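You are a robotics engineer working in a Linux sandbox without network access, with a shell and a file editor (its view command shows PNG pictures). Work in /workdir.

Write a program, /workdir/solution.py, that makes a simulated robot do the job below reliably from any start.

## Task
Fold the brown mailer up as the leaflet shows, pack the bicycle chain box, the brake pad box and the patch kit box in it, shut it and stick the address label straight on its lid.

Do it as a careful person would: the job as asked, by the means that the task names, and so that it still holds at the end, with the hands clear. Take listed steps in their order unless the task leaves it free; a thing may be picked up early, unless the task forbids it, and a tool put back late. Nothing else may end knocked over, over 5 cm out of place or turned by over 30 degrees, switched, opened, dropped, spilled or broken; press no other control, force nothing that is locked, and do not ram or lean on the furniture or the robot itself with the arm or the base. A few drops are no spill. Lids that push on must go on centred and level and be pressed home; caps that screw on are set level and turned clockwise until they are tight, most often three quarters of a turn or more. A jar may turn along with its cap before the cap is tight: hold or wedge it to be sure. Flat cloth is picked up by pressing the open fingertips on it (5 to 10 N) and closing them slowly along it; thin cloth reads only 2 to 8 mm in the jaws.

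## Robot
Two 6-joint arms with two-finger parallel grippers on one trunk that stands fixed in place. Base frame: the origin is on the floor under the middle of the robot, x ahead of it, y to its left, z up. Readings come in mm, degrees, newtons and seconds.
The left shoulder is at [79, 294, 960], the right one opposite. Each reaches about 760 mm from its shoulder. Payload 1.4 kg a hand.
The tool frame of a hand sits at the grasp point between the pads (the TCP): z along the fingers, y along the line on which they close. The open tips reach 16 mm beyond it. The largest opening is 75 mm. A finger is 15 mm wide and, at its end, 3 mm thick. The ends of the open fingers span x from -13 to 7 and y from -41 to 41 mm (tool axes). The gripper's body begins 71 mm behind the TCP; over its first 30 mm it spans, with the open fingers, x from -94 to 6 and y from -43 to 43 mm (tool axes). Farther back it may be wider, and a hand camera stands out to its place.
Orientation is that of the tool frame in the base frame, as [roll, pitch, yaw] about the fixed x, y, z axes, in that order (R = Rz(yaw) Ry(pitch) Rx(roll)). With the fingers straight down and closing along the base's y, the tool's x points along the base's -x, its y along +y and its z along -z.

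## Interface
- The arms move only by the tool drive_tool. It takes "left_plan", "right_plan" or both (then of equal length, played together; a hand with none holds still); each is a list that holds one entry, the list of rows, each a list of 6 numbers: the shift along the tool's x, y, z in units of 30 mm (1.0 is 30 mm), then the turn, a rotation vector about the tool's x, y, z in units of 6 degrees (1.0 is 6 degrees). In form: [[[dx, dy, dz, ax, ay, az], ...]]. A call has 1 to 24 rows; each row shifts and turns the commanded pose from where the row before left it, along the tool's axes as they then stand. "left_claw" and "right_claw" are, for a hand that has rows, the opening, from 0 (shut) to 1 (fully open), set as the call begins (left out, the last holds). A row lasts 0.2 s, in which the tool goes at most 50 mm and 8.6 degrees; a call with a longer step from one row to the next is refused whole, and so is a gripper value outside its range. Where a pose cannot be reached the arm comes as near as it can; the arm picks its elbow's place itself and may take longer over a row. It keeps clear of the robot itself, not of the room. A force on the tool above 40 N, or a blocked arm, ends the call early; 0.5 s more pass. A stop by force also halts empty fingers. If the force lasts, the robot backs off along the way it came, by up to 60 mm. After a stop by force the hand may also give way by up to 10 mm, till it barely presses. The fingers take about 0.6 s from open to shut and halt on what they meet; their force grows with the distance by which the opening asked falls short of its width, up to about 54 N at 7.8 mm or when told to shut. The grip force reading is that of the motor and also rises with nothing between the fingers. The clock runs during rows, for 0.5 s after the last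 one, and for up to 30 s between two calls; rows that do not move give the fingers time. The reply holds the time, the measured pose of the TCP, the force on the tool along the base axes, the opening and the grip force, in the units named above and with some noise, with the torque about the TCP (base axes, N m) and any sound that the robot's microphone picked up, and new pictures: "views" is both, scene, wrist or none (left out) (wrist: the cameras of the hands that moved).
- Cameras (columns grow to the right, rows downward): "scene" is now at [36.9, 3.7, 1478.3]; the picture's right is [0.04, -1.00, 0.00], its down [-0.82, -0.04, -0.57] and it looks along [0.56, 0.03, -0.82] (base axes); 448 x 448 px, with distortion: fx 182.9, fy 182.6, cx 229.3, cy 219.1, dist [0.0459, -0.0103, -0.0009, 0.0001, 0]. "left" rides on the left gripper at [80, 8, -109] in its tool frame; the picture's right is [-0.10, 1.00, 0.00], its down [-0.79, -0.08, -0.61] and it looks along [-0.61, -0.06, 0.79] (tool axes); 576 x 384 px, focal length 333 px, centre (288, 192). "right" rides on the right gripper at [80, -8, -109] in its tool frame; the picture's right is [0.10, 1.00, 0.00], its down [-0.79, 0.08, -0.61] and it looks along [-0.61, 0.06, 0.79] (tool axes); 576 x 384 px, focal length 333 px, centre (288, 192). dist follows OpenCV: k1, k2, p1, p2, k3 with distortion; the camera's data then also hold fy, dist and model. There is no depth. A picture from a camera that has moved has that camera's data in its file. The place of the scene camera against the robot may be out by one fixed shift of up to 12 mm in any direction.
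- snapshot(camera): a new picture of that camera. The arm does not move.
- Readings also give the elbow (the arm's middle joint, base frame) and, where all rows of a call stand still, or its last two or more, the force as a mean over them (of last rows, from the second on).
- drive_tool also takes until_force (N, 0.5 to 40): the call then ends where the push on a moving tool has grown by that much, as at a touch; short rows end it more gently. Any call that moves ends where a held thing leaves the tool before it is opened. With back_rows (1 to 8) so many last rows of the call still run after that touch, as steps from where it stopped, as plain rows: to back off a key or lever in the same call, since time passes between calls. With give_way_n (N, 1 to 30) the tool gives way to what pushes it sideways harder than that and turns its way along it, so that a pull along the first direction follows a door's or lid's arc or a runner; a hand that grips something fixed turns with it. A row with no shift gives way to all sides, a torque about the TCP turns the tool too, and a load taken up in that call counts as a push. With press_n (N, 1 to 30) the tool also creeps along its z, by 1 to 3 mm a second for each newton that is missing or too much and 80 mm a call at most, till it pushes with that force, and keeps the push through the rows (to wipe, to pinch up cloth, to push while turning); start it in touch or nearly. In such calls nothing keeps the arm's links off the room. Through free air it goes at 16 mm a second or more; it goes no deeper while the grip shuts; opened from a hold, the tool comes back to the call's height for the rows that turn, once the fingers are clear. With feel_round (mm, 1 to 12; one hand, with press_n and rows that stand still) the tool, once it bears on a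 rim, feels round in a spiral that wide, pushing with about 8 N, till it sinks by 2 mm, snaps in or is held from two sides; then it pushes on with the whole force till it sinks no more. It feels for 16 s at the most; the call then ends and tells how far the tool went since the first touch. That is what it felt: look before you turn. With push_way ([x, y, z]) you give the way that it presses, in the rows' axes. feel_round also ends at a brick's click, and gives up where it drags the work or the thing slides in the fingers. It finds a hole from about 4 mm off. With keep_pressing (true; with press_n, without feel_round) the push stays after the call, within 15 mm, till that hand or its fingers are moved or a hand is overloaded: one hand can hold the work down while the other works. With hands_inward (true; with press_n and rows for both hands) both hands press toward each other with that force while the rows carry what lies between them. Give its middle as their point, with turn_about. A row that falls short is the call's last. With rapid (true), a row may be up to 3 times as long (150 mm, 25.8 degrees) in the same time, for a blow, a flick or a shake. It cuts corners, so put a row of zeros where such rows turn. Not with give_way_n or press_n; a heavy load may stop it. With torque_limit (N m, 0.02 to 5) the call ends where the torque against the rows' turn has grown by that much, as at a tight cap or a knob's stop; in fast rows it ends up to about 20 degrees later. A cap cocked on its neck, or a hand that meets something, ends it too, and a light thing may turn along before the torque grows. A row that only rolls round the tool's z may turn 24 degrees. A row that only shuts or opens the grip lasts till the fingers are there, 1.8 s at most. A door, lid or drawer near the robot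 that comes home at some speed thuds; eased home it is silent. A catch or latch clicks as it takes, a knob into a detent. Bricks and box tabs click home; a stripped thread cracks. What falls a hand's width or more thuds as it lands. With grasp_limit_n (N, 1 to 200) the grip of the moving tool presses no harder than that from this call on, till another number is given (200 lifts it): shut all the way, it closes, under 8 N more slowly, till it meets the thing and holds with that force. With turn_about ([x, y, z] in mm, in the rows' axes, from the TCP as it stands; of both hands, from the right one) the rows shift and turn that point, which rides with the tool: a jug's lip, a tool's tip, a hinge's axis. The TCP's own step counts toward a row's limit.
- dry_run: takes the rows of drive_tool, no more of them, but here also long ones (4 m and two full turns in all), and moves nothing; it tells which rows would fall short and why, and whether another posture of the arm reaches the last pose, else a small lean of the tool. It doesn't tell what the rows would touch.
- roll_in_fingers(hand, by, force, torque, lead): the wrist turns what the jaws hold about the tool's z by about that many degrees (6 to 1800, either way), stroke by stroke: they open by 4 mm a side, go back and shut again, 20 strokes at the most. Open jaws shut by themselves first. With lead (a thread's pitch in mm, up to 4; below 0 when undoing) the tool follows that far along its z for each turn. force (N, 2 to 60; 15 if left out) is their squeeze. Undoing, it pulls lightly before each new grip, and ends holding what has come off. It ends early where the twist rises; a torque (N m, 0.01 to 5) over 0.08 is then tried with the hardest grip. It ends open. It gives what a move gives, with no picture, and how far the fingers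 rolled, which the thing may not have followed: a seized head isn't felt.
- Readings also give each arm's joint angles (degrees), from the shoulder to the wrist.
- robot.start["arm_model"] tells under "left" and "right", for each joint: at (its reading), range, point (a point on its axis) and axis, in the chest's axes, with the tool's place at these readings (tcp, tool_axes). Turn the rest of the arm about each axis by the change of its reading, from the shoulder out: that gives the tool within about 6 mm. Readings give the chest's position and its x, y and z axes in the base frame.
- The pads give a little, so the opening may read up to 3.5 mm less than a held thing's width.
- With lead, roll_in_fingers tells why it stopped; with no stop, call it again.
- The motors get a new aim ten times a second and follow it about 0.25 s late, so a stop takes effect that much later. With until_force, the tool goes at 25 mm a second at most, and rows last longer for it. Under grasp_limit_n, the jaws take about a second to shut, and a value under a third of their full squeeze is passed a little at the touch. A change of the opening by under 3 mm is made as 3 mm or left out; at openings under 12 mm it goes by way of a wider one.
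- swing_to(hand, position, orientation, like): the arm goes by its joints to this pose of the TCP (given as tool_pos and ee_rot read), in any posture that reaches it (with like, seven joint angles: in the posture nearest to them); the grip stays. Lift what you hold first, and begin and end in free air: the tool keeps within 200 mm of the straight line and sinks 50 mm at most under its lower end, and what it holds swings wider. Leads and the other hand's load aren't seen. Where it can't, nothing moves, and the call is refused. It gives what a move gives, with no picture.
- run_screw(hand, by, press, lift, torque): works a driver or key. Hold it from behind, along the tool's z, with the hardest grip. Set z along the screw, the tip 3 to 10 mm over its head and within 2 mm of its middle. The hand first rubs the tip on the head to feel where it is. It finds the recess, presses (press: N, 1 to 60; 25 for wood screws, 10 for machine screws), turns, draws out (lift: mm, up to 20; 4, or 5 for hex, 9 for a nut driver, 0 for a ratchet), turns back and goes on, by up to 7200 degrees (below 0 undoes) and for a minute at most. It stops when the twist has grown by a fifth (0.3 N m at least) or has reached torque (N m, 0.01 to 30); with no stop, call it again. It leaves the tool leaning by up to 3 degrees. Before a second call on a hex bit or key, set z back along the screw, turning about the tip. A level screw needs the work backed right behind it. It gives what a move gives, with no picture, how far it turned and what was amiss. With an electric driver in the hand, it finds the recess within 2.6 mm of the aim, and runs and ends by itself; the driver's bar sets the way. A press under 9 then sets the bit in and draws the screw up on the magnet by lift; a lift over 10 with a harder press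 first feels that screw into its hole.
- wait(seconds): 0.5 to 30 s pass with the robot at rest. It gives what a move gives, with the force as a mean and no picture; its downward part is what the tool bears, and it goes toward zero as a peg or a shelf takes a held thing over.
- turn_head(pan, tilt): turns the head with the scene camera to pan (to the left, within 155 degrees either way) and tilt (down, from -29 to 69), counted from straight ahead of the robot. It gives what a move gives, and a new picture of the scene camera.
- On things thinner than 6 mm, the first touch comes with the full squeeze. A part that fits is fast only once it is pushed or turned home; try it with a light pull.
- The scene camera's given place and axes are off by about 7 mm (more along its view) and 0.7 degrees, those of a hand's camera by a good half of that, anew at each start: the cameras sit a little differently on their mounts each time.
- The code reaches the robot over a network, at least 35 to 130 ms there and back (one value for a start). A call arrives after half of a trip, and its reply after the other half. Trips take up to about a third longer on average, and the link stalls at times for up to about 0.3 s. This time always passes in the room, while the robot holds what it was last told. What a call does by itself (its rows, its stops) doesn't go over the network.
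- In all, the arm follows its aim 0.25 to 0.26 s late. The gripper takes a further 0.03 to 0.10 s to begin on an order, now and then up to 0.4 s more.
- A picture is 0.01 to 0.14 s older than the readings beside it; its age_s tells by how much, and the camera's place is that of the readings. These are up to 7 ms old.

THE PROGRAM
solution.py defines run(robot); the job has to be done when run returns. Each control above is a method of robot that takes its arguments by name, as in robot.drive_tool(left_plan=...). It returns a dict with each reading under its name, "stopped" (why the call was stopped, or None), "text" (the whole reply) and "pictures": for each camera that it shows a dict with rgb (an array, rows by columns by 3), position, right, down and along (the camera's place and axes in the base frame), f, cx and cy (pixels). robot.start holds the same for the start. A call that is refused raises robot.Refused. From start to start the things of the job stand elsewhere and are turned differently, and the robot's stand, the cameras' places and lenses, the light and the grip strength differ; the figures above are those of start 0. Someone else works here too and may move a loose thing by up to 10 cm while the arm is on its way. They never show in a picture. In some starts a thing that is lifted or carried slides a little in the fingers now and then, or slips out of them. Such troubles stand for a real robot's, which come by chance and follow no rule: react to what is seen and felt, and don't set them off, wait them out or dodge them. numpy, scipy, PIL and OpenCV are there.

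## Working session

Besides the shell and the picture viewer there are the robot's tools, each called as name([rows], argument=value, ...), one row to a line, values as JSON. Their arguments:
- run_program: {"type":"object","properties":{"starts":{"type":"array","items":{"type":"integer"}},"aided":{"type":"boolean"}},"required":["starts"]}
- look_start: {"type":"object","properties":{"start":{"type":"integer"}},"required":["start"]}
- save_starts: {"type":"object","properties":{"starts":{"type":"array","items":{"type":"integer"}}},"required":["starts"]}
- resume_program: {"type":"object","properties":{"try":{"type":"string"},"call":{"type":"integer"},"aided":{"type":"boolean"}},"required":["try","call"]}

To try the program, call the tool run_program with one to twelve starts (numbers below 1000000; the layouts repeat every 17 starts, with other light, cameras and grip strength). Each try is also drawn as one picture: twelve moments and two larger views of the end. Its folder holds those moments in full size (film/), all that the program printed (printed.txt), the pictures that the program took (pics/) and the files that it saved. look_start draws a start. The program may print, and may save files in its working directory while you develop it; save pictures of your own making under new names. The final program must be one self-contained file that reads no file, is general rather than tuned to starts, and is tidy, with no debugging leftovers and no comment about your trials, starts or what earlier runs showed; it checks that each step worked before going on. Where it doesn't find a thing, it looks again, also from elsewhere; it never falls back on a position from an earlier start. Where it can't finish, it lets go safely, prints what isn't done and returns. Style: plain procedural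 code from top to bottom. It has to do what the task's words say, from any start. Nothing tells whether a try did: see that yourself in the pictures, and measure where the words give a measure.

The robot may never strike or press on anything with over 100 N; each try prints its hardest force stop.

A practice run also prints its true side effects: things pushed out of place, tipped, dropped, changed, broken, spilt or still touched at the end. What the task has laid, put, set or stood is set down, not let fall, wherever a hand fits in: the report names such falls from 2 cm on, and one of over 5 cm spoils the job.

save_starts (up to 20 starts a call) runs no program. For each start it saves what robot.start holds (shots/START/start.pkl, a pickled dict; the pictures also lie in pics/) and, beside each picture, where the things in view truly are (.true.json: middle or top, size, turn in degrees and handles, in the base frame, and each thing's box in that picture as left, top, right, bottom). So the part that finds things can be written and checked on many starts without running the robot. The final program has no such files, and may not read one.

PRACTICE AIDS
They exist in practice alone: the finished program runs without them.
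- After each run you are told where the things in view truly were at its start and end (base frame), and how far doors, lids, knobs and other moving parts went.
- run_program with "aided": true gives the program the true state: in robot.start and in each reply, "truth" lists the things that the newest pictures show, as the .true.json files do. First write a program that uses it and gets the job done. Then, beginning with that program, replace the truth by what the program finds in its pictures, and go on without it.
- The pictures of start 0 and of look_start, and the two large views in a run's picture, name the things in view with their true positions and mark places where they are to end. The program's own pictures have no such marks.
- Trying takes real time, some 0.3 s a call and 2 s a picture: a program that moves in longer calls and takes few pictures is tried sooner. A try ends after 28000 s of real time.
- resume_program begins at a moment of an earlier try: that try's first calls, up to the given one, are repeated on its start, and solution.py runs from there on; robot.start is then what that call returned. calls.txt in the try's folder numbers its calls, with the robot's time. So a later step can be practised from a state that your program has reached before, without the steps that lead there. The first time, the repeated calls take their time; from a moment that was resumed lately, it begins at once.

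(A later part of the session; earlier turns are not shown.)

```bash
cd /workdir; cat final/i_label.py; cat final/d_looking.py
```

```text
#: The label. Its near edge lies between the jaws, and it may hang down from them
LID_TOP = 55.5
ROCKING = ((10, 3, 0), (14, 3, 0), (18, 3, 0), (21, 3.5, 0), (24, 4, 1), (26, 4.5, 2), (26, 5, 3), (26, 5.5, 4), (26, 6, 5.5))
def at_label(place, height, pitch, ahead=0.):
    """The jaws above and below the near edge of a label that lies at this place, the fingers pitched down."""
    flat = rot_z(place[2]); fingers = flat@[0, cos(pitch), -sin(pitch)]; R = np.array([flat[:, 0], cross(fingers, flat[:, 0]), fingers]).T
    return with_tip(np.array([place[0], place[1], height])+(ahead-17)*flat[:, 1], R)
def label_goal(): return np.array([*spot('right', (20, 1.5, 0))[:2], S['place'][2]])
def rock_loose(hand):
    """Rocks the pinched label from side to side under a light pull, up and back. Returns whether the hand has come away with it."""
    tip = tip_of(hand); R = pose_of(hand)[1]; ahead = unit(cross(Z, R[:, 0]))
    for a, up, back in ROCKING:
        for rolled in (turn(ahead*a)@R, turn(-ahead*a)@R):
            aim = pushing(hand, with_tip(tip, rolled), up*Z-back*ahead); go(hand, aim, step=5, twist=4, rest=2, claw=0, grasp_limit_n=200)
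            asked = aim[0]+aim[1]@TIP-tip; come = (tip_of(hand)-tip)@unit(asked); LOG('@@rock', hand, a, come, norm(asked))
            if come > max(13, .55*norm(asked)): return True
    go(hand, with_tip(tip, R), step=5, twist=4, rest=2)
    return False
def take_label():
    """Pinches the label where it juts from its dispenser and takes it off."""
    hand = 'right'; place = look_at(hand, 'label'); blocks = room_blocks()+mailer_blocks()
    def room(pitch): return min(min(reach(hand, pose), distance_to(blocks, *beads(hand, pose, 34))/2) for pose in (at_label(place, LABEL_HEIGHT, pitch, ahead) for ahead in (0, -35)))
    pitch = max((28, 34, 40, 46, 52), key=lambda pitch: min(room(pitch), 6)); ready = at_label(place, LABEL_HEIGHT, pitch, -35); pose = at_label(place, LABEL_HEIGHT, pitch); LOG('pitch', pitch, room(pitch))
    travel(hand, moved(ready, 25*Z), 36); go(hand, ready); settle(hand, ready); LOG('@ready', hand); go(hand, moved(pose, sag(hand)), step=10, rest=1); settle(hand, pose)
    grip(hand, 0, 6, grasp_limit_n=20); LOG('@pinched', hand)
    if rock_loose(hand): S['label'] = 'in the hand'; go(hand, moved(ready, 45*Z), moved(ready, 65*Z), step=10); LOG('@taken', hand)
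    else: grip(hand, 36, 3); go(hand, ready, step=10)
    park(hand)
def watch_lid(yaw):
    """Brings the left camera over the lid and makes sure that the mailer has stayed in its place."""
    travel('left', viewpoint('left', spot('right', (20, 0, 80)), yaw, 15, 0, 265), 75); view = view_of(shoot('left')); place = S['place']
    if not refine(view): read_mailer([view], {})
    require(norm((S['place']-place)[:2]) < 10, 'the mailer is not where it was seen')
def fit_label(pivot, hangs):
    """Measures the label over the lid with the left camera, trying these angles by which it may hang down from the pivot.

    Returns the share of its outline found, the place that it would have if it were level, and the angle."""
    view = view_of(shoot('left')); fits = []
    def contrast(inner, outer): return ((sample(view['shade'], inner)-sample(view['shade'], outer))/.3+(sample(view['brown'], outer)-sample(view['brown'], inner))/.2).clip(-1, 1)
    for hang in hangs:
        T = turn(way('right', X)*hang); level = dict(view, R=T@view['R'], eye=pivot+T@(view['eye']-pivot))
        place, share = fit_block(level, label_goal(), LABEL_SIZE, pivot[2], contrast); place[2] = S['place'][2]+wrap(place[2]-S['place'][2], 180); fits.append((share, *place, hang))
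    fits = np.array(fits); weights = np.exp((fits[:, 0]-fits[:, 0].max())/.02); mean = weights@fits/weights.sum(); LOG('label', fits[:, 0].max(), mean[1:4]-label_goal(), mean[4])
    return fits[:, 0].max(), mean[1:4], mean[4]
def see_label(pivot, hangs, otherwise):
    """The label's place and the angle by which it hangs. If it is not seen from any side, it counts as being otherwise."""
    for yaw in (108, 122, 95):
        watch_lid(yaw); share, place, hang = fit_label(pivot, hangs)
        if share > .58: return place, hang
    where = S['label']; S['label'] = otherwise; require(False, 'the label is not '+where)
def square_label():
    """Holds the label over its place on the lid and turns it until it is straight. Returns the angle by which it hangs."""
    hand = 'right'; pose = at_label(label_goal(), TABLE+LID_TOP+38, 28); travel('left', moved(PARK['left'], 20*X+70*Y)); travel(hand, moved(pose, 20*Z), 0)
    for _ in range(5):
        go(hand, moved(pose, sag(hand)), step=10, rest=1); settle(hand, pose); seen, hang = see_label(tip_of(hand), np.arange(-20, 46, 5), 'on its dispenser'); goal = label_goal()
        if abs(goal[2]-seen[2]) < 1 and norm((goal-seen)[:2]) < 3: break
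        p, R = pose_of(hand); T = rot_z(.72*(goal[2]-seen[2])); pose = (goal*[1, 1, 0]+T@(p-seen*[1, 1, 0]), T@R)
    require(abs(goal[2]-seen[2]) < 3 and norm((goal-seen)[:2]) < 9, 'the label could not be held straight')
    return hang
def lay_label():
    """Lowers the label, far edge first. The left hand presses it on while the right one slips out from under it."""
    hand = 'right'; hang = square_label(); aim = aim_of(hand); onward = way(hand, Y); floor = TABLE+LID_TOP-tip_of(hand)[2]-.4*sag(hand)[2]
    go(hand, *[moved(aim, 47*(1-cos(a))*onward+(floor+47*sin(a))*Z) for a in np.linspace(max(hang, 7), 7, 4)], step=4, rest=1); LOG('@laid', hand)
    press('left', np.array([-12, 15, LID_TOP]), leaning('left', 60, 35, 0), 12); S['label'] = 'on the lid'; relax(hand); grip(hand, 8, 3); pose = moved(pose_of(hand), 2*Z)
    track(hand, *[moved(pose, -back*onward) for back in (8, 16, 24, 30)], step=4, rest=1, limit=6); LOG('@slipped', hand)
    go(hand, moved(aim_of(hand), 50*Z)); park(hand); release('left', 30)
def label_on_lid(): return see_label(spot('right', LID_TOP*Z), [0], 'in the hand')[0]
def smooth_label():
    """Strokes the label down, line by line from its middle outward, while the left hand holds the lid."""
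    hand = 'right'; R = leaning(hand, 0, 30, 0); place = label_on_lid(); middle = np.array([place[0], place[1], TABLE+LID_TOP])
    def on_label(x, y, z=0.): return with_tip(middle+rot_z(place[2])@[x+3, y, z], R)
    def stroking(x, y, pull): return pushing(hand, on_label(x, y), rot_z(place[2])@[pull, 0, -5])
    press('left', np.array([55, 0, LID_TOP]), leaning('left', 0, 35, 0), 14); travel(hand, on_label(-39, 0, 30), 0); go(hand, on_label(-39, 0, 14)); settle(hand, on_label(-39, 0, 14)); offset = sag(hand)
    for y in (0, -12, 12, -24, 24):
        go(hand, moved(on_label(-39, y, 12), offset), step=20, rest=1)
        go(hand, moved(on_label(-39, y), offset), stroking(-39, y, 0), stroking(-39, y, 2), stroking(39, y, 2), stroking(39, y, 1), on_label(39, y), moved(on_label(39, y, 12), offset), step=8); LOG('@@smoothed', hand)
    park(hand); release('left', 30); S['askew'] = abs(label_on_lid()[2]-S['place'][2]); S['label'] = 'stuck on'; park('left')
#: Looking. One Kalman filter holds the errors of both hands and of the scene camera, and the mailer's place
PARTS = {'left': slice(0, 15), 'right': slice(15, 30), 'scene': slice(30, 36)}
PLACE = slice(36, 39)
HAND_DOUBT = [.6, .8, .8, 2.5, 2.5, 2.5, .4, .4, .4, 5, 5, 6, 5, 4, 3]
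WALL_STATES = [(outer, top, inner) for outer in (0, 15, 30, 45, 60, 75) for top, inner in ((0, 0), (25, 5), (54, 6), (60, 35), (65, 70))]+[(90, 83, 97)]
LID_STATES = [(0, 48), (20, 50), (38, 50), (42, 66), (52, 52), (52, 66), (66, 104), (78, 100), (90, 90)]
def forget_errors():
    S['error'] = {name: np.zeros(part.stop-part.start) for name, part in PARTS.items()}
    S['doubt'] = np.diag(np.square(HAND_DOUBT*2+[.7, .7, .7, 8, 8, 10]+[50, 50, 20.]))
def begin(robot):
    S.update(robot=robot, read=robot.start, clicks=0, things={}, packed=[], locked=set(), standing={}, shut=False, astray=set(), label='on its dispenser', askew=0., held={}, carried={}, place=None, table=np.array([250., -450, 500]), angles=dict.fromkeys(NAMES, 0.))
    S['casts'] = {name: [] for name in PARTS}
    S['command'] = {hand: read_pose(hand) for hand in HANDS}
    S['load'] = {hand: np.zeros((0, 3)) for hand in HANDS}
    forget_errors()
def camera_pose(shot, error):
    """The true axes and place of the camera that took a shot, given its errors."""
    if shot['camera'] == 'scene': return np.array([shot['right'], shot['down'], shot['along']]).T@turn(error[:3]), shot['position']+error[3:]
    p, R = truly(shot['camera'], shot['arms'][shot['camera']][0], error); eye, axes = CAMERA_MOUNT[shot['camera']]
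    return R@axes@turn(error[6:9]), p+R@(eye+error[9:12])
def shoot(camera):
    picture = S['robot'].snapshot(camera=camera)['pictures'][camera]
    return dict(picture, camera=camera, arms={hand: (read_pose(hand), width_of(hand)) for hand in HANDS})
def view_of(shot):
    parts = []
    for hand, (pose, width) in shot['arms'].items():
        p, R = truly(hand, pose); parts += arm_parts(hand, (p, R), width)+[(p+S['load'][hand]@R.T, 2)]
    view = make_view(shot, *camera_pose(shot, S['error'][shot['camera']]), parts, S['casts'][shot['camera']]); ignore_floor(view, S['table'][0])
    view['pixel'] = norm([*((420, 50) if S['place'] is None else S['place'][:2]), TABLE]-view['eye'])/view['f']
    return view
def observe(views, place, angles, place_doubt, angle_doubt, spans=(9, 6, 4, 3), least=.6):
    """Fits the mailer, starting from place and angles, and takes a good fit into the filter. Returns the share found and the samples."""
    doubt = S['doubt'].copy(); jump = place-S['place']; jump[2] = wrap(jump[2])
    doubt[PLACE, PLACE] += np.diag(np.square(place_doubt)+(norm(jump[:2]) > 8)*jump**2)
    slopes = np.zeros((20+6*len(views), 39)); slopes[:3, PLACE] = np.eye(3); noise = [1e-3]*3+[max(angle_doubt[name], .01) for name in NAMES]
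    for i, view in enumerate(views):
        error = S['error'][view['camera']]; noise += [.02]*3+[.1]*3 if view['camera'] == 'scene' else [.3]*3+[.8]*3
        for j, e in enumerate(np.eye(len(error))):
            R, eye = camera_pose(view, error+.05*e); slopes[20+6*i:26+6*i, PARTS[view['camera']].start+j] = np.r_[turn_of(view['R'].T@R), eye-view['eye']]/.05
    prior = slopes@doubt@slopes.T+np.diag(np.square(noise)); rest = np.r_[[angles[name] for name in NAMES], np.zeros(6*len(views))]; mean = np.r_[place-jump, rest]
    x, covariance, share, count = fit_mailer(views, np.r_[place, rest], mean, prior, spans)
    if share >= least:
        gain = doubt@slopes.T@np.linalg.inv(prior); change = gain@(x-mean); S['doubt'] = doubt+gain@(covariance-prior)@gain.T
        S['place'] = np.array([x[0], x[1], wrap(x[2]+90)-90]); S['angles'] = dict(zip(NAMES, x[3:20]))
        for name, part in PARTS.items(): S['error'][name] = S['error'][name]+change[part]
    return share, count
def loose_creases():
    """The creases that no locked side wall or shut lid holds fast."""
    if S['shut']: return []
    fast = [hand+' '+part for hand in S['locked'] for part in ('outer', 'top', 'inner', 'front ear', 'back ear')]+['front', 'back']*(len(S['locked']) == 2)
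    return [name for name in NAMES if name not in fast]
def doubts(fold, tilt=0.): return {**dict.fromkeys(NAMES, 0.), **dict.fromkeys(loose_creases(), fold), 'floor': tilt}
def search_table(view):
    """The place on the whole table at which the mailer fits a view best."""
    front, right, left = S['table']; seeds = []
    def score(place): return likeness([view], place, S['angles'])
    for yaw in range(-260, 90, 20): seeds.append(max(((x, y, yaw) for x in np.arange(front+60, front+330, 45) for y in np.arange(right+200, left-150, 45)), key=score))
    return max((search_place([view], seed, S['angles'], (16, 8, 4, 2)) for seed in seeds), key=score)
def find_mailer():
    """Searches for the mailer with the scene camera, the hands out of the way."""
    for aside in (0, 1, 2):
        for hand in HANDS:
            if aside: travel(hand, moved(PARK[hand], np.array([-20*aside, 25*aside*SIDE[hand], 50*aside])))
            else: park(hand)
        shot = shoot('scene'); S['table'] = table_edges(view_of(shot)); view = view_of(shot); S['place'] = search_table(view)
        share = observe([view], S['place'], S['angles'], (40, 40, 20), doubts(.5), least=.35)[0]; LOG('found', S['place'], S['table'], share)
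        if share >= .35: return
    require(False, 'the mailer was not found')
def viewpoint(hand, target, yaw, pitch, roll, distance):
    """A pose whose camera sees the target beside the fingers. The hand leans and turns more where it needs the room."""
    options = []; blocks = fixed_blocks(); other = other_arm(hand)
    for aside in (0, 15, 30, 45):
        for more in (0, 5, 10, 15, 20, 25, 30, -5, -10, -15, -20):
            R = rot_z(-SIDE[hand]*(yaw+aside))@rot_y(-pitch-more)@rot_x(SIDE[hand]*roll)@DOWN
            p = target-R@(unit([-.42, 0, .9])*distance+CAMERA_MOUNT[hand][0]); pose = (np.array([p[0], p[1], max(p[2], target[2]+60)]), R); arm = beads(hand, pose, 75)
            options.append((min(reach(hand, pose), distance_to(blocks, *arm)/5, gap_between(arm, other)/4), pose))
            if options[-1][0] >= 6: return pose
    return max(options, key=lambda option: option[0])[1]
def fit_camera_mount(hand, shots):
    """Finds where a camera sits on its hand from where it sees the fingertips."""
    tips = [(shot, find_tips(shot, hand, shot['arms'][hand][1])) for shot in shots]; tips = [(shot, found) for shot, found in tips if found is not None]; eye, R = CAMERA_MOUNT[hand]
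    def misses(x):
        seen = [project(dict(shot, R=R@turn(x[:3]), eye=eye+x[3:]), tip_corners(shot['arms'][hand][1]))-found for shot, found in tips]
        return np.r_[np.ravel(seen)/.8, x/HAND_DOUBT[6:12]]
    fit = least_squares(misses, np.zeros(6), loss='soft_l1'); part = slice(PARTS[hand].start+6, PARTS[hand].start+12)
    S['error'][hand][6:12] = fit.x; S['doubt'][part, part] = np.linalg.inv(fit.jac.T@fit.jac); LOG('mount', hand, [int(shot['arms'][hand][1]) for shot, found in tips], fit.x, abs(fit.fun).max())
def calibrate():
    """Learns each arm's errors from pictures of the flat blank in varied postures. Returns whether enough of them fitted."""
    shots = []
    for hand in HANDS:
        for yaw, pitch, roll, distance, claw in ((0, 5, 0, 350, 75), (75, 5, 0, 330, 0), (10, 15, -30, 330, 75), (45, 25, 15, 320, 0), (0, 35, 0, 260, 75), (0, 20, -42, 250, 0), (90, 35, 10, 270, 40)):
            travel(hand, viewpoint(hand, spot(hand, (0, 15, 0)), yaw, pitch, roll, distance)); grip(hand, claw, 3); shots.append(shoot(hand))
        park(hand); fit_camera_mount(hand, [shot for shot in shots if shot['camera'] == hand])
    doubt = S['doubt'].copy(); first = S['place']; shots.append(shoot('scene'))
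    for _ in range(2):
        S['doubt'] = doubt.copy(); S['place'] = first; good = []
        for shot in shots:
            view = view_of(shot)
            for steps in ((), (8, 4, 2), (32, 16, 8, 4, 2)):
                place = search_place([view], S['place'], S['angles'], steps)
                if observe([view], place, dict.fromkeys(NAMES, 0.), (.1, .1, .05), doubts(.3), (20, 14, 9, 6, 4, 3), .72)[0] >= .72:
                    good.append(shot['camera'])
                    break
    S['table'] = table_edges(view_of(shots[-1])); LOG('table', S['table']); LOG('errors', len(good), *S['error'].values(), S['place'])
    return min(good.count(hand) for hand in HANDS) >= 3
def begun(name):
    """Whether the job has got far enough for this crease to have been folded."""
    hand, _, part = name.partition(' ')
    if part.endswith('ear'): return not blank()
    if part in ('outer', 'top', 'inner'): return hand in S['standing']
    return name in ('floor', 'front', 'back') or len(S['packed']) == len(BOXES)
def search_folds(views, place, angles, expected, names, steps):
    """The place and the angles of the named folds that explain the views best, searched from these."""
    for hand in HANDS:
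        if hand+' outer' in names and begun(hand+' outer'):
            trials = [angles]+[{**angles, hand+' outer': outer, hand+' top': top, hand+' inner': inner} for outer, top, inner in WALL_STATES]
            angles = max(trials, key=lambda trial: likeness(views, place, trial)+3*(trial is angles))
    for offsets, among in ((np.arange(-120, 121, 12), list(filter(begun, names))), (np.array([-16, -8, -4, 4, 8, 16]), names)):
        angles = search_angles(views, place, angles, expected, among, offsets); place = search_place(views, place, angles, steps)
    return place, angles
def read_mailer(views, changed):
    """Measures place and fold angles in the views, starting from what was seen last and from the changes that are expected."""
    expected = {**S['angles'], **changed}; guesses = [expected, S['angles']]
    names = [name for name in loose_creases() if (name in changed or not S['held']) and (name != 'floor' or expected['floor'] > 1)]
    if 'lid' in names and min(expected[hand+' wing'] for hand in HANDS) > 60: guesses += [{**expected, 'lid': lid, 'tuck': tuck} for lid, tuck in LID_STATES]
    starts = [(search_place(views, S['place'], angles, (2,) if S['held'] else (32, 16, 8, 4, 2)), angles) for angles in guesses]; starts.sort(key=lambda start: -likeness(views, *start))
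    def fitted(found, least): return observe(views, *found, (10, 10, 5), {**doubts(6., 6.*('floor' in names)), 'lid': 3*('lid' in loose_creases())}, least=least)[0]
    if S['held']:
        moving = search_folds(views, *starts[0], expected, names, (1,)); staying = search_folds(views, S['place'], starts[0][1], expected, names, ())
        return fitted(max(moving, staying, key=lambda found: fitted(found, np.inf)), .6)
    searched = [search_folds(views, *start, expected, names, (4, 2, 1)) for start in starts[:1+len(starts)//4]]
    return fitted(max(searched, key=lambda found: likeness(views, *found)), .6)
def overlook(hand, yaw):
    """A view of the whole mailer or, while the other hand holds it, of this hand's half."""
    if OTHER[hand] in S['held']: return viewpoint(hand, spot(hand, (100, -5, 20)), yaw, 24, 0, 300)
    return viewpoint(hand, spot(hand, (0, 15, 40)), yaw, 12, 0, 340)
def look(expected=None, hands=HANDS):
    """Measures the mailer with the cameras of these hands; expected names the fold angles that should have changed."""
    for attempt in range(3):
        before = S['angles']; S['angles'] = {**before, **(expected or {})}; shots = []
        for hand in hands:
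            for yaw in (75, 10) if len(hands) == 1 else (50, 0) if hand == 'right' and begun('lid') else (50,):
                travel(hand, overlook(hand, yaw-15*attempt), 0); shots.append(shoot(hand))
            park(hand)
        S['angles'] = before; aimed = S['place']; share = read_mailer([view_of(shot) for shot in shots], expected or {}); LOG('look', share)
        if share >= .6 and norm((S['place']-aimed)[:2]) < 60: return
        if share >= .6: expected = None
        elif len(hands) == 2: find_mailer()
    require(False, 'the mailer could not be measured')
def refine(view, shift=1.):
    """Refines from close by where a hand is against the mailer, by about shift. Returns whether the mailer fits the view well."""
    share, count = observe([view], S['place'], S['angles'], (shift, shift, shift/2), doubts(2., 2.*(S['angles']['floor'] > 1)), (int(10+2*shift), 9, 6, 4, 3), .65); LOG('sight', view['camera'], share, count)
    return share >= .65
def sighted(hand, shift=1.):
    """Looks with a hand that is about to touch the mailer. False if the mailer has clearly moved."""
    view = view_of(shoot(hand))
    if refine(view, shift): return True
    better = search_place([view], S['place'], S['angles'], (24, 12, 6)); here, there = [likeness([view], place, S['angles'], False)*100/view['pixel']**2 for place in (S['place'], better)]; LOG('@@gain', hand, (there-here)/2000, norm((better-S['place'])[:2]))
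    return there < here+6000 or norm((better-S['place'])[:2]) < 15
def sight(hand, shift=1.): require(sighted(hand, shift), 'the mailer is not where it was seen')
def table_grid(z, round_place=None):
    front, right, left = S['table']
    if round_place is None: return grid(np.arange(front-10, front+470, 4.), np.arange(right, left-10, 4.), z)
    return grid(*[round_place[i]+np.arange(-150, 151, 4.) for i in (0, 1)], z)
def spot_thing(name, view, round_place=None):
    if name == 'label': return spot_label(view, LABEL_SIZE, table_grid(LABEL_HEIGHT, round_place))
    return spot_box(view, *BOXES[name], table_grid(TABLE+15, round_place))
def nearer_hand(place): return 'left' if place[1] > 40 else 'right'
def keep_thing(name, place): S['things'][name] = np.array([place[0], place[1], wrap(place[2]+90, 180)-90])
def find_things(names):
    """Finds the boxes or the label roughly, from more and more places until all are seen well."""
    park(*HANDS); best = dict.fromkeys(names, .33); sweeps = [(hand, (x, y*SIDE[hand], TABLE)) for x, y in ((400, 360), (540, 300), (340, 200), (560, 100), (520, 440)) for hand in HANDS]
    for hand, target in [('scene', None), ('left', None), ('right', None)]+sweeps:
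        unsure = [name for name in names if best[name] < (.7 if name == 'label' else .58)]
        if not unsure: return
        if target: travel(hand, viewpoint(hand, np.array(target), 0, 5, 0, 380), 0)
        view = view_of(shoot(hand))
        for name in unsure:
            place, share = spot_thing(name, view)
            if share > best[name]: best[name] = share; keep_thing(name, place)
        if target: park(hand)
        LOG('things', hand, list(best.values()))
    require(min(best.values()) > .33, 'not found: '+', '.join(name for name in names if best[name] <= .33))
def look_at(hand, name):
    """Measures a box or the label from close by."""
    for attempt, (yaw, distance) in enumerate(((0, 290), (25, 330), (0, 310), (-25, 330), (10, 350))):
        if attempt == 2: find_things([name])
        place = S['things'][name]; height = LABEL_HEIGHT if name == 'label' else TABLE+15; heading = -SIDE[hand]*atan(place[1]-300*SIDE[hand], place[0]-60)
        travel(hand, viewpoint(hand, np.array([*place[:2], height]), heading+yaw, 15 if name == 'label' else 0, 0, distance), 0)
        seen, share = spot_thing(name, view_of(shoot(hand)), place); LOG('look at', name, seen, share)
        if share > (.6 if name == 'label' else .4): keep_thing(name, seen)
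        if share > (.75 if name == 'label' else .6)-.012*attempt and norm((seen-place)[:2]) < 45: return S['things'][name]
    require(False, 'the '+name+' could not be measured')
```

```bash
cd /workdir; cat final/j_main.py; cat final/c_motion.py
```

```text
#: The job
def choose_stages():
    """Chooses the places at which the mailer is worked on, within both arms' reach and clear of what stands round it."""
    blocks = fixed_blocks()[1:]; place = S['place']
    def lying(place): return min(18, distance_to(blocks, [*place[:2], TABLE]+EDGE_POINT@rot_z(place[2]).T))
    def working(place):
        S['place'] = place; poses = [(hand, pose) for hand in HANDS for pose in (forking(hand, 215, 14, 47, 40), behind_ear(hand, 'back', 80, -24, 55), behind_ear(hand, 'back', 80, 60, 36))]
        return min(16, *[distance_to(blocks, *beads(hand, pose, 40)) for hand, pose in poses])
    flat = max(np.array([(372, y, -90.) for y in (42, 50, 58)]), key=lying); work = max(np.array([(410, y, -91.) for y in (76, 86, 66, 96, 56, 46, 36)]), key=working)
    S['stages'] = {'flat': flat, 'stood': np.array([385, 50, -67.]), 'over': np.array([412, 70, -68.]), 'work': work}; S['place'] = place; LOG('stages', flat, work)
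    S['open mailer'] = [block(work, (186, 108, 58)), block(work, (290, 110, 220), offset=90)]
def next_step():
    """The first thing that is still to do, as its description, a function and its arguments; None when all is done."""
    angles = S['angles']; unlocked = [hand for hand in HANDS[::-1] if hand not in S['locked']]
    for name in in_the_way() if unlocked else []: return 'moving the '+name+' aside', clear_away, name
    if blank(): return 'raising the front and back walls', raise_walls
    if len(unlocked) == 2 and all(len(open_ears(hand)) == 2 for hand in HANDS):
        if angles['back'] < 68: return 'folding the back wall', fold_back
        if angles['front'] < 70: return 'folding the front wall', fold_front
    for hand in unlocked:
        if open_ears(hand): return 'folding the '+hand+' ears', fold_ears, hand
    for hand in unlocked: return 'folding the '+hand+' side wall', fold_side, hand
    for name in BOXES:
        if name not in S['packed']: return 'packing the '+name, pack, name
    if 25 < lid_lean() < 60: return 'opening the lid again', open_lid
    if lid_lean() < 60:
        for hand in HANDS[::-1]:
            if angles[hand+' wing'] < 80: return 'folding the '+hand+' wing', fold_wing, hand
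        if angles['tuck'] < 38: return 'bending the tuck flap', bend_tuck
    if not S['shut']: return 'shutting the lid', shut_lid
    return {'on its dispenser': ('taking the label', take_label), 'in the hand': ('laying the label on', lay_label), 'on the lid': ('smoothing the label', smooth_label)}.get(S['label'])
def let_go(hands=HANDS):
    """Frees both hands from whatever they touch, the one that holds the mailer down last, and moves them out of the way."""
    for hand in sorted(hands, key=lambda hand: hand in S['held']):
        if hand in S['astray']:
            with suppress(S['robot'].Refused): set_command(hand, read_pose(hand))
        if norm(pose_of(hand)[0]-PARK[hand][0]) > 30 and tip_of(hand)[2] < TABLE+200:
            if hand in S['carried'] and holds(hand, S['carried'][hand]): put_away(hand)
            open_hand(hand, min(75, width_of(hand)+14*(width_of(hand) > 1))); away = backed(aim_of(hand), 50)
            if reach(hand, away) > 0: go(hand, away, step=12)
        S['load'][hand] = np.zeros((0, 3)); S['carried'].pop(hand, None)
    S['held'].clear(); park(*sorted(hands, key=lambda hand: gap_between(beads(hand, PARK[hand], 75), other_arm(hand)) < 25))
def recover():
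    """Lets go and measures the mailer anew."""
    for attempts_left in (3, 2, 1, 0):
        try:
            let_go(HANDS[::1 if attempts_left % 2 else -1]); look()
            return
        except Exception as trouble:
            LOG('TROUBLE', 'recovering', trouble); require(attempts_left, str(trouble))
def prepare():
    park(*HANDS)
    for attempts_left, tilt in ((2, 58), (1, 52), (0, 62)):
        S['read'] = S['robot'].turn_head(pan=0, tilt=tilt); find_mailer()
        if calibrate(): break
        require(attempts_left, 'the cameras could not be calibrated on the blank'); forget_errors()
    find_things([*BOXES, 'label']); look_at('right', 'label'); park('right'); choose_stages()
def work(last=None):
    tries = {}
    while step := next_step():
        what, action, *arguments = step; tries[what] = tries.get(what, 0)+1; LOG('STEP', what)
        if last and what.startswith(last): return
        require(tries[what] <= D.get('tries', 6)+3*what.startswith(('moving', 'packing')), what+' did not succeed')
        try: action(*arguments)
        except Exception as trouble:
            print('Trouble while '+what+':', trouble); LOG('TROUBLE', trouble); recover()
def unfinished():
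    left = ['the mailer is not folded up']*(len(S['locked']) < 2)+['the '+name+' is not packed' for name in BOXES if name not in S['packed']]
    return left+['the lid is not shut']*(not S['shut'])+['the label is not stuck on']*(S['label'] != 'stuck on')+['the label is not straight']*int(S['askew'] > 5)
def run(robot):
    begin(robot)
    try:
        prepare(); work()
    except Exception as trouble:
        print('Stopping:', trouble); LOG('GAVE UP', trouble)
    try: let_go()
    except Exception as trouble:
        print('The hands could not be moved clear:', trouble)
    print('Not done: '+'; '.join(unfinished()) if unfinished() else 'The mailer is packed, shut and labelled.')
#: What the program knows, kept in S. A hand's errors are six joint offsets, a turn and a shift of its camera, and a shift of its arm
S = {}
BOXES = {'bicycle chain box': (2, (95, 45, 20)), 'brake pad box': (0, (70, 42, 18)), 'patch kit box': (1, (75, 38, 20))}
LABEL_SIZE = (85, 60, 0)
LABEL_HEIGHT = 825.5
PARK = {hand: (np.array([230, 300.*SIDE[hand], 960]), rot_z(-30*SIDE[hand])@DOWN) for hand in HANDS}
def require(condition, trouble):
    if not condition: raise RuntimeError(trouble)
def reach(hand, pose):
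    """How many degrees a pose leaves to the nearest joint limit, the arm's stretch counted alike; negative if out of reach."""
    q, slack = solve(hand, pose); q = q-S['error'][hand][:6]
    return min(*(q-JOINT_LOW), *(JOINT_HIGH-q), slack/1.5)
def read_pose(hand): return np.array(S['read'][hand+'_tool_pos'], float), Rotation.from_euler('xyz', S['read'][hand+'_ee_rot'], degrees=True).as_matrix()
def width_of(hand): return S['read'][hand+'_width']
def truly(hand, pose, error=None):
    """Where the hand truly is when it reads this pose."""
    error = S['error'][hand] if error is None else error
    return moved(forward(hand, inverse(hand, pose)+error[:6]), error[12:])
def reading_for(hand, pose):
    """The command that takes the hand to this pose, or as near as its joints allow."""
    error = S['error'][hand]; require(reach(hand, pose) > -20, 'the '+hand+' arm cannot reach there')
    return forward(hand, np.clip(inverse(hand, moved(pose, -error[12:]))-error[:6], JOINT_LOW+.5, JOINT_HIGH-.5))
def pose_of(hand): return truly(hand, read_pose(hand))
def aim_of(hand): return truly(hand, S['command'][hand])
def tip_of(hand, tip=TIP):
    p, R = pose_of(hand)
    return p+R@tip
def with_tip(point, R, tip=TIP): return point-R@tip, R
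#: Moving
def note(reply): S['read'] = reply; S['clicks'] += 'click' in reply['text']
def drive(commands, claw=None, **options):
    """Sends the hands through lists of commanded poses, one for each row."""
    count = max(len(poses) for poses in commands.values()); commands = {hand: (poses+poses[-1:]*count)[:count] for hand, poses in commands.items()}
    for first in range(0, count, 24):
        call = dict(options)
        for hand, poses in commands.items():
            poses = [S['command'][hand]]+poses[first:first+24]
            call[hand+'_plan'] = [[np.r_[R.T@(b-a)/30, turn_of(R.T@T)/6].tolist() for (a, R), (b, T) in zip(poses, poses[1:])]]
            if claw is not None and first == 0: call[hand+'_claw'] = float(np.clip(claw/75, 0, 1))
        holding = {hand: read_pose(hand) for hand in S['held']}; note(S['robot'].drive_tool(**call))
        if S['read']['stopped']: return carry_on({hand: poses[first:] for hand, poses in commands.items()}, holding)
        short = {hand: float(mm) for hand, mm in re.findall(r'(left|right) hand out of reach.*?short by ([\d.]+) mm', S['read']['text'])}; S['astray'].update(short)
        S['command'].update({hand: poses[first:first+24][-1] for hand, poses in commands.items()})
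        require(max(short.values(), default=0) < 8, 'an arm fell short of its pose')
def carry_on(commands, holding):
    """A stop takes both commands back to where the hands are. Where card has only slid from open jaws, the holder presses again and the move is finished."""
    stopped = S['read']['stopped']; wanted = S['command']; S['command'] = {hand: read_pose(hand) for hand in HANDS}
    require('held thing' in stopped and not S['carried'], 'the arm was stopped: '+stopped)
    for hand, pose in holding.items():
        q = inverse(hand, pose); bend = inverse(hand, wanted[hand])-q
        go(hand, *[truly(hand, forward(hand, q+share*bend+(1-share)*JOINT_STICTION*np.tanh(bend/.2))) for share in (0, .15, .5, 1)], step=8)
    row = re.search(r'row (\d+)', stopped); row = int(row[1])-1 if row else -1
    drive({hand: rows_through(hand, [truly(hand, pose) for pose in poses[row:]], 10, 5) for hand, poses in commands.items()})
def rows_through(hand, poses, step, twist):
    rows = []; last = aim_of(hand)
    for pose in poses:
        count = math.ceil(max(norm(pose[0]-last[0])/step, norm(turn_of(last[1].T@pose[1]))/twist, 1e-6))
        rows += [reading_for(hand, between(last, pose, (i+1)/count)) for i in range(count)]; last = pose
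    return rows
def go(hand, *poses, step=25., twist=7., rest=0, claw=None, **options):
    """Moves in straight lines through the poses; claw is the opening in mm."""
    rows = rows_through(hand, poses, step, twist)
    drive({hand: rows+rows[-1:]*rest}, claw, **options)
def grip(hand, claw, rows=2, **options): drive({hand: [S['command'][hand]]*rows}, claw, **options)
def pause(seconds): note(S['robot'].wait(seconds=seconds))
def settle(hand, pose):
    """Corrects the command until the soft arm rests at the pose."""
    for _ in range(3):
        p, R = pose_of(hand); aim = aim_of(hand)
        if norm(pose[0]-p) < .8: return
        require(norm(aim[0]-p) < 40, 'something is in the way of the '+hand+' arm')
        go(hand, (aim[0]+pose[0]-p, pose[1]@R.T@aim[1]))
def sag(hand): return aim_of(hand)[0]-pose_of(hand)[0]
def pushing(hand, pose, force, tip=TIP, torque=0*Z):
    """The aim that makes the tip, resting at this pose, push with this force and twist with this torque (N m)."""
    q = inverse(hand, pose); _, points, axes = chain(hand, q)
    bend = np.degrees((axes*(np.cross((pose[0]+pose[1]@tip-points)/1000, force)+torque)).sum(1)/JOINT_STIFFNESS)
    return forward(hand, q+bend+JOINT_STICTION*np.tanh(bend/.2))
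def lag(hand): return inverse(hand, S['command'][hand])-inverse(hand, read_pose(hand))
def track(hand, *poses, limit=16., **options):
    """Follows the poses one by one, leading each by the lag that the load causes, up to about limit newtons."""
    most = np.array([4, 6, 5, 16, 14, 8])
    for pose in poses:
        share = min(1, limit/(norm(S['read'][hand+'_wrist_force'])+1e-9))
        go(hand, forward(hand, inverse(hand, pose)+np.clip(lag(hand)*share, -most, most)), **options)
def arrive(hand, pose, within=1.2, tries=5, **options):
    """Pushes on until the tip has reached the pose."""
    for _ in range(tries):
        if norm(tip_of(hand)-pose[0]-pose[1]@TIP) < within: return
        track(hand, pose, rest=1, **options)
def ease(hand, *poses, **options):
    """Goes through the poses while the lead fades."""
    lead = lag(hand)
    go(hand, *[forward(hand, inverse(hand, pose)+lead*(1-(i+1)/len(poses))) for i, pose in enumerate(poses)], **options)
def relax(hand):
    """Takes the command back to where the hand is, so that it does not jump when it lets go."""
    go(hand, pose_of(hand), step=10, rest=1)
def withdraw(hand, distance): go(hand, backed(aim_of(hand), distance))
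#: Keeping clear of things. A block is a rotation, a middle and half its size
def block(place, size, base=TABLE, offset=0.):
    R = rot_z(place[2])
    return R, np.array([place[0], place[1], base+size[2]/2])+offset*R[:, 1], np.array(size)/2
BODY = [block((0, 0, 0), (160, 160, 1500), 0), block((0, 0, 0), (334, 872, 856), 0), block((60, 290, 0), (128, 76, 986), 0), block((60, -290, 0), (128, 76, 986), 0)]
def mailer_blocks():
    return [(R, R@(outline.max(0)+outline.min(0))/2+t, np.ptp(outline, axis=0)/2+Z*CARD/2) for R, t, outline in zip(*panel_poses(S['place'], S['angles']), OUTLINES)]
def room_blocks():
    """The table, what stands behind and beside it, and the robot's own body."""
    front, right, left = S['table']
    return [block((front+350, (left+right)/2, 0), (700, 950, 100), TABLE-100), block((front+580, (left+right)/2, 0), (200, 950, 400)), block((600, left+170, 0), (1200, 300, 130)), block((600, left+250, 0), (1200, 300, 450)), *BODY]
def dispenser_blocks():
    if 'label' not in S['things']: return []
    return [block(S['things']['label'], (124, 122, 77), offset=53), block(S['things']['label'], (85, 60, 4), LABEL_HEIGHT-2)]
def fixed_blocks(): return room_blocks()+dispenser_blocks()
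def box_blocks(but=None): return [block(place, BOXES[name][1]) for name, place in S['things'].items() if name in BOXES and name != but]
def surroundings(but=None): return fixed_blocks()+box_blocks(but)+(mailer_blocks() if S['place'] is not None else [])
def beads(hand, pose, width):
    """The arm from above its elbow, and what it carries, as points and their radii."""
    *parts, (upper_arm, radius) = arm_parts(hand, pose, width); parts += [(upper_arm[:4], radius), (pose[0]+S['load'][hand]@pose[1].T, 0)]
    return np.vstack([points for points, radius in parts]), np.concatenate([[radius]*len(points) for points, radius in parts])
def other_arm(hand): return beads(OTHER[hand], pose_of(OTHER[hand]), width_of(OTHER[hand]))
def distance_to(blocks, points, radii=0):
    R, middle, half = map(np.array, zip(*blocks)); beyond = abs((points-middle[:, None])@R)-half[:, None]
    return (np.linalg.norm(beyond.clip(0), axis=2)+beyond.max(2).clip(None, 0)-radii).min()
def gap_between(a, b):
    """The room between two sets of beads, with a margin round the arms' links."""
    (points, radii), (others, other_radii) = a, b
    return (cdist(points, others)-(radii+13*(radii > 30))[:, None]-(other_radii+13*(other_radii > 30))).min()
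def joint_path(hand, a, b, step, twist):
    """The poses after a on the way to b, with all joints turning evenly."""
    coarse = [forward(hand, a+(b-a)*share) for share in np.linspace(0, 1, 7)]
    count = math.ceil(6*max(max(norm(q[0]-p[0])/step, norm(turn_of(p[1].T@q[1]))/twist, 1e-3) for p, q in zip(coarse, coarse[1:])))
    return [forward(hand, a+(b-a)*(i+1)/count) for i in range(count)]
def route(hand, goal, width):
    """Joint angles to pass on the way to the goal, chosen to keep clear of everything known."""
    blocks = surroundings(); other = other_arm(hand)
    def cost(a, b):
        arms = [beads(hand, pose, width) for pose in joint_path(hand, a, b, 22, 9)]
        room = np.array([min(distance_to(blocks, *arm), gap_between(arm, other)+4) for arm in arms])
        return (1+np.exp((14-room.clip(-25))/4)).sum(), room.min()
    start = aim_of(hand); ends = [inverse(hand, start), inverse(hand, goal)]
    if cost(*ends)[1] > 18: return ends
    out = np.array([-50, 60*SIDE[hand], 50]); middle = between(start, goal, .5)
    near = [via for pose in (start, goal) for via in (backed(pose, 60), moved(pose, 70*Z), moved(pose, out))]+[moved(middle, 110*Z), moved(middle, 2*out), PARK[hand]]
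    far = [moved(pose, out*scale) for pose in (start, goal) for scale in ((0, 0, 3), (0, 2, 1), (2.5, 3, 1.5))]
    for vias in (near, near+far):
        nodes = ends+[inverse(hand, via) for via in vias if reach(hand, via) > 2]; costs = np.zeros((len(nodes), len(nodes)))
        for i, j in zip(*np.triu_indices(len(nodes), 1)): costs[i, j] = cost(nodes[i], nodes[j])[0]+2
        before = shortest_path(costs, directed=False, indices=1, return_predecessors=True)[1]; path = [0]
        while path[-1] != 1: path.append(before[path[-1]])
        least = min(cost(nodes[i], nodes[j])[1] for i, j in zip(path, path[1:]))
        if least > 4: break
    LOG('route', hand, path, least)
    return [nodes[i] for i in path]
def travel(hand, goal, claw=None):
    """Moves through free air to the goal. The opening is set on the way or, where there is no room for that, at the goal."""
    early = claw is not None and distance_to(surroundings(), *beads(hand, aim_of(hand), claw)) > 25
    nodes = route(hand, goal, claw if early else width_of(hand)); rows = []
    for a, b in zip(nodes, nodes[1:]):
        rows += [reading_for(hand, pose) for pose in joint_path(hand, a, b, 36, 7.5)]; rows.append(rows[-1])
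    if early: drive({hand: rows}, claw, grasp_limit_n=200)
    else: drive({hand: rows})
    if claw is not None and abs(claw-width_of(hand)) > 1.5: grip(hand, claw, 3, grasp_limit_n=200)
def set_command(hand, pose):
    """Gives the robot a command outright, for when its own may have strayed from the one that the program knows."""
    p, R = pose; LOG('resync', hand, sag(hand))
    note(S['robot'].swing_to(hand=hand, position=p.tolist(), orientation=Rotation.from_matrix(R).as_euler('xyz', degrees=True).tolist(), like=S['read'][hand+'_joint angles']))
    S['command'][hand] = pose; S['astray'].discard(hand)
def park(*hands):
    """Moves the hands out of the way."""
    for hand in hands:
        if norm(aim_of(hand)[0]-PARK[hand][0]) > 8: travel(hand, PARK[hand])
        if hand in S['astray'] or norm(sag(hand)) > 14 or norm(turn_of(pose_of(hand)[1].T@aim_of(hand)[1])) > 4: set_command(hand, S['command'][hand])
#: Poses in the mailer's frame, mirrored for the hand
def axes_for(hand, place=None): return rot_z((S['place'] if place is None else place)[2])*[-SIDE[hand], 1, 1]
def way(hand, v): return axes_for(hand)@np.asarray(v, float)
def spot(hand, point): return np.array([*S['place'][:2], TABLE])+way(hand, point)
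def put(hand, point, R, tip=TIP): return with_tip(spot(hand, point), R, tip)
def got(hand, tip=TIP): return (tip_of(hand, tip)-spot(hand, 0*Z))@axes_for(hand)
def facing(hand, fingers, camera):
    """The orientation with the fingers along one direction and the camera on the side of another."""
    z = unit(way(hand, fingers)); y = unit(cross(z, way(hand, camera)))
    return np.array([cross(y, z), y, z]).T
def leaning(hand, yaw, out=0., near=0.):
    """Fingers down, the camera to the front (yaw 0) or outward (yaw 90); then the hand leans outward and to the front."""
    lean = turn([near, out, 0])
    return facing(hand, lean@-Z, lean@[sin(yaw), -cos(yaw), 0])
def finger(hand, R, width, side):
    """The tip, in the tool's frame, of the finger that lies on this side."""
    return TIP+Y*np.sign(R[:, 1]@way(hand, side))*(width/2+1.7)
def nose(hand, R, ahead):
    """The part of the shut fingertips that is foremost in this direction."""
    return TIP+[7, 3, 0]*np.tanh(3*way(hand, ahead)@R)
```

```bash
cd /workdir; ls runs | tail -14; for r in 626 628; do echo == $r; grep -n -E "again|label|sight left|look |not where|@@gain left" runs/105_start$r/out.txt | tail -42 | cut -c1-170; done
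```

```text
104_start525
104_start526
105_start612
105_start613
105_start615
105_start617
105_start619
105_start620
105_start621
105_start622
105_start625
105_start626
105_start627
105_start628
== 626
144:590 look at brake pad box [649.9 364.7 0.1] 0.86 err [5.9 4.7 0.1]
145:592 look at brake pad box [ 650.2 360.1 -181.4] 0.24 err [-49.8 -19.9  -1.4]
146:592 TROUBLE the brake pad box is not where it was seen 
147:602 look 0.97 at [408.  74. -92.] err [ 8.6 -2.4  0.1]  | fw=89 bw=89 lfe=89 lbe=89 low=90 lwt=86 liw=94 rfe=89 rbe=89 row=90 rwt=86 riw=93
149:604 look at brake pad box [706.4 384.8 0.5] 0.76 err [6.4 4.8 0.5]
150:606 look at brake pad box [705.9 381.2 0.3] 0.79 err [5.9 1.2 0.3]
154:616 look at brake pad box [619.7 372.9 0.2] 0.87 err [6.7 3.9 0.2]
155:618 look at brake pad box [ 620.1 371.5 -180. ] 0.84 err [ 7.1  2.5 -0. ]
157:628 sight left 0.89 79 at [407.  74. -92.] err [ 8.5 -1.9  0.4] 
160:642 look 0.97 at [408.  74. -92.] err [ 8.8 -2.2  0.1]  | fw=89 bw=89 lfe=89 lbe=89 low=90 lwt=86 liw=94 rfe=89 rbe=89 row=90 rwt=86 riw=93
162:644 look at patch kit box [ 302.1 -415.3 109.5] 0.76 err [ 4.1 -6.3  0.5]
163:646 look at patch kit box [ 301.9 -413.7 -71.1] 0.82 err [ 3.9 -4.7 -0.1]
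168:675 look 0.97 at [408.  74. -92.] err [ 8.8 -1.9  0.2]  | fw=89 bw=89 lfe=89 lbe=89 low=90 lwt=86 liw=94 rfe=89 rbe=89 row=90 rwt=86 riw=93
170:677 sight left 0.68 79 at [408.  75. -92.] err [ 8.9 -1.4 -0. ] 
174:727 look 0.91 at [407.  74. -92.] err [ 8.2 -2.  -0.1]  | fw=89 bw=89 lfe=89 lbe=89 low=90 lwt=86 liw=93 rfe=89 rbe=89 rlw=97 row=90 rwt=86 riw=93
178:739 sight left 0.81 48 at [407.  73. -92.] err [ 7.6 -3.2  0.4] 
180:778 look 0.96 at [407.  74. -92.] err [ 7.7 -1.9 -0.2]  | fw=90 bw~89 lfe=89 lbe=89 llw=92 low=90 lwt=86 liw=93 rfe=89 rbe=89 rlw=97 row=90 rwt=86 riw=93
182:780 sight left 0.68 82 at [408.  75. -92.] err [ 8.9 -1.4 -0.2] 
186:826 look 0.93 at [407.  72. -92.] err [ 7.5 -1.8 -0. ] liw+4 | fw=90 bw~89 tf=47 lfe=89 lbe=89 llw=92 low=90 lwt=92 liw=88 rfe=89 rbe=89 rlw=97 row=90 rwt=86 riw=93
188:828 sight left 0.92 72 at [407.  71. -92.] err [ 7.9 -2.5  0.2] liw+4
214:922 look 0.94 at [414.  53. -86.] err [ 7.1 -1.3  0.6] l+4 llw+17 lwt-5 liw+6 | fw=89 bw=91 l=92 tf=88 lfe=89 lbe=89 llw=92 low=90 lwt=94 liw=86 rfe=89 rbe=89 rlw=97 
215:922 STEP taking the label 
216:924 look at label [ 515.9 -220.4 89.5] 0.92 err [ 6.9 -4.4  0.5]
222:938 STEP laying the label on 
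223:945 sight left 0.57 75 at [414.  53. -86.] err [ 7.1 -1.3  0.6] l+4
224:945 TROUBLE the mailer is not where it was seen 
225:960 look 0.92 at [414.  53. -87.] err [ 7.  -1.1  0.4] l+4 llw+17 lwt-5 liw+6 | fw=89 bw=91 l=92 tf=88 lfe=89 lbe=89 llw=92 low=90 lwt=94 liw=86 rfe~89 rbe~89 rlw=97 
226:968 look 0.92 at [415.  52. -86.] err [ 7.6 -2.   0.6] l+4 llw+17 lwt-5 liw+6 | fw=89 bw=91 l=92 tf=88 lfe=89 lbe=89 llw=92 low=90 lwt=94 liw=86 rfe=89 rbe=89 rlw=97 
227:968 STEP laying the label on 
228:974 sight left 0.61 72 at [415.  52. -86.] err [ 7.6 -2.   0.6] l+4
229:975 label 0.95 [ 0.5 1.4 -4.3] 33.2 
230:981 sight left 0.59 71 at [415.  52. -86.] err [ 7.6 -2.   0.6] l+4
231:982 label 0.91 [ 0.5 -1. -1.4] 32.6 
232:986 sight left 0.62 73 at [415.  52. -86.] err [ 7.6 -2.   0.6] l+4
233:987 label 0.89 [-0.5 0.2 0.8] 30.1 
235:991 sight left 0.92 56 at [414.  52. -86.] err [ 6.8 -2.2  0.8] l+4
237:1002 STEP smoothing the label 
238:1005 sight left 0.78 83 at [414.  52. -87.] err [ 6.5 -2.2  0.5] l+4 llw+17 lwt-5 liw+6
239:1006 label 1.00 [ 3.5 -2.5 -1.4] 0.00 
240:1008 sight left 0.94 98 at [412.  54. -86.] err [ 5.2 -0.4  0.7] l+4 llw+17 lwt-5 liw+6
246:1034 sight left 0.80 83 at [413.  53. -87.] err [ 5.6 -0.8  0.3] l+4 llw+17 lwt-5 liw+6
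247:1035 label 1.0 [ 4.6 -3.9 -1. ] 0.00 
== 628
151:612 look at patch kit box [ 363.4 -269.8 -1.3] 0.14 err [ -25.6 -109.8   -3.3]
152:612 TROUBLE the patch kit box is not where it was seen 
153:622 look 0.96 at [397.  91. -95.] err [ 5.2 -1.2 -0.1]  | fw=89 bw=89 lfe=89 lbe=89 low=90 lwt=86 liw=94 rfe=89 rbe=89 row=90 rwt=85 riw=94
155:624 look at patch kit box [ 388.8 -164.1 2.2] 0.71 err [-0.2 -4.1  0.2]
156:626 look at patch kit box [ 389. -163.5 2. ] 0.66 err [-0.  -3.5 -0. ]
157:628 look at patch kit box [ 390.7 -162.6 -178. ] 0.83 err [ 1.7 -2.6  0. ]
162:657 look 0.88 at [398.  91. -95.] err [ 5.7 -0.7  0. ]  | fw=89 bw=89 lfe=89 lbe=89 low=90 lwt=86 liw=94 rfe=89 rbe=89 row=90 rwt=85 riw=94
164:659 sight left 0.73 104 at [397.  92. -95.] err [ 5.3 -0.3 -0.2] 
168:722 look 0.91 at [387.  91. -98.] err [ 5.  -0.  -0.4]  | fw=89 bw=91 l=10 lfe=89 lbe=89 low=90 lwt=87 liw=92 rfe=89 rbe=89 rlw=22 row=90 rwt=85 riw=94
171:745 look 0.91 at [408.  95. -90.] err [ 4.7 -0.9 -0.4]  | fw=91 bw~91 l=10 lfe=89 lbe=89 low=90 lwt=87 liw=92 rfe=89 rbe=89 rlw=22 row=90 rwt=85 riw=94
172:747 sight left 0.68 102 at [407.  96. -91.] err [ 4.3 -0.2 -0.6] 
176:793 look 0.92 at [406.  93. -90.] err [ 4.7 -0.7 -0.1]  | fw=90 bw~91 l=7 lfe=89 lbe=89 low=90 lwt=87 liw=93 rfe=89 rbe=89 rlw=93 row=90 rwt=85 riw=94
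180:803 sight left 0.84 59 at [406.  93. -90.] err [ 5.  -1.5  0.3] 
182:842 look 0.93 at [405.  93. -89.] err [ 5.1  0.4 -0.4]  | fw=90 bw~89 l=7 lfe=89 lbe=89 llw=95 low=90 lwt=87 liw=93 rfe=89 rbe=89 rlw=93 row=90 rwt=85 riw=94
184:844 sight left 0.73 113 at [405.  94. -90.] err [ 5.1  0.7 -0.6] 
188:890 look 0.94 at [398.  93. -89.] err [ 4.7 -0.5 -0.1] lwt-7 liw+7 | fw=90 bw~89 l=5 tf=49 lfe=89 lbe=89 llw=95 low=90 lwt=96 liw=85 rfe=89 rbe=89 rlw=93 row=90 rwt=8
190:892 sight left 0.90 78 at [399.  92. -89.] err [ 5.6 -0.8 -0.2] lwt-7 liw+7
215:980 look 0.96 at [398.  79. -88.] err [ 3.3 -0.6 -0.3] l+4 llw+29 lwt-5 liw+6 rlw+7 | fw=89 bw=91 l=92 tf=88 lfe=89 lbe=89 llw=95 low=90 lwt=94 liw=86 rfe=89 rbe=89 r
216:980 STEP taking the label 
217:982 look at label [ 538.7 -161. 69.3] 0.86 err [ 1.7 -4.   0.3]
229:1002 STEP laying the label on 
230:1010 sight left 0.51 76 at [398.  79. -88.] err [ 3.3 -0.6 -0.3] l+4 rlw+7
231:1010 TROUBLE the mailer is not where it was seen 
232:1025 look 0.73 at [400.  80. -88.] err [ 4.5 -0.3 -0.3] l+4 llw+29 lwt-5 liw+6 rlw+7 | fw=89 bw=91 l=92 tf=88 lfe=89 lbe=89 llw=95 low=90 lwt=94 liw=86 rfe=89 rbe~89 
233:1033 look 0.89 at [399.  79. -88.] err [ 4.3 -1.2 -0.2] l+4 llw+29 lwt-5 liw+6 rlw+7 | fw=89 bw=91 l=92 tf=88 lfe=89 lbe=89 llw=95 low=90 lwt=94 liw=86 rfe=89 rbe=89 
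234:1033 STEP laying the label on 
235:1041 sight left 0.56 72 at [399.  79. -88.] err [ 4.3 -1.2 -0.2] l+4 rlw+7
236:1041 TROUBLE the mailer is not where it was seen 
237:1057 look 0.82 at [400.  80. -88.] err [ 4.9 -0.2 -0.3] l+4 llw+29 lwt-5 liw+6 rlw+7 | fw=89 bw=91 l=92 tf=88 lfe=89 lbe=89 llw=95 low=90 lwt=94 liw=86 rfe=89 rbe~89 
238:1065 look 0.91 at [399.  79. -88.] err [ 4.4 -1.  -0.3] l+4 llw+29 lwt-5 liw+6 rlw+7 | fw=89 bw=91 l=92 tf=88 lfe=89 lbe=89 llw=95 low=90 lwt=94 liw=86 rfe=89 rbe=89 
239:1065 STEP laying the label on 
240:1073 sight left 0.51 75 at [399.  79. -88.] err [ 4.4 -1.  -0.3] l+4 rlw+7
241:1074 label 0.93 [ 1.3 -3.4 -2.9] 13.5 
242:1078 sight left 0.60 78 at [399.  79. -88.] err [ 4.4 -1.  -0.3] l+4 rlw+7
243:1079 label 0.91 [-0.4 0.8 -0.6] 13.0 
245:1083 sight left 0.91 62 at [399.  79. -88.] err [ 4.1 -1.2 -0.1] l+4 rlw+7
247:1094 STEP smoothing the label 
248:1097 sight left 0.77 86 at [399.  78. -88.] err [ 4.  -1.7 -0.3] l+4 llw+29 lwt-5 liw+6
249:1098 label 1.0 [-1.8 -0.2 -1.5] 0.00 
250:1100 sight left 0.89 109 at [398.  80. -88.] err [ 3.   0.1 -0. ] l+4 llw+29 lwt-5 liw+6
256:1126 sight left 0.79 85 at [398.  80. -88.] err [ 3.4  0.6 -0.4] l+4 llw+29 lwt-5 liw+6
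257:1127 label 1.00 [-0.9 -1.5 -1.4] 0.00 
```

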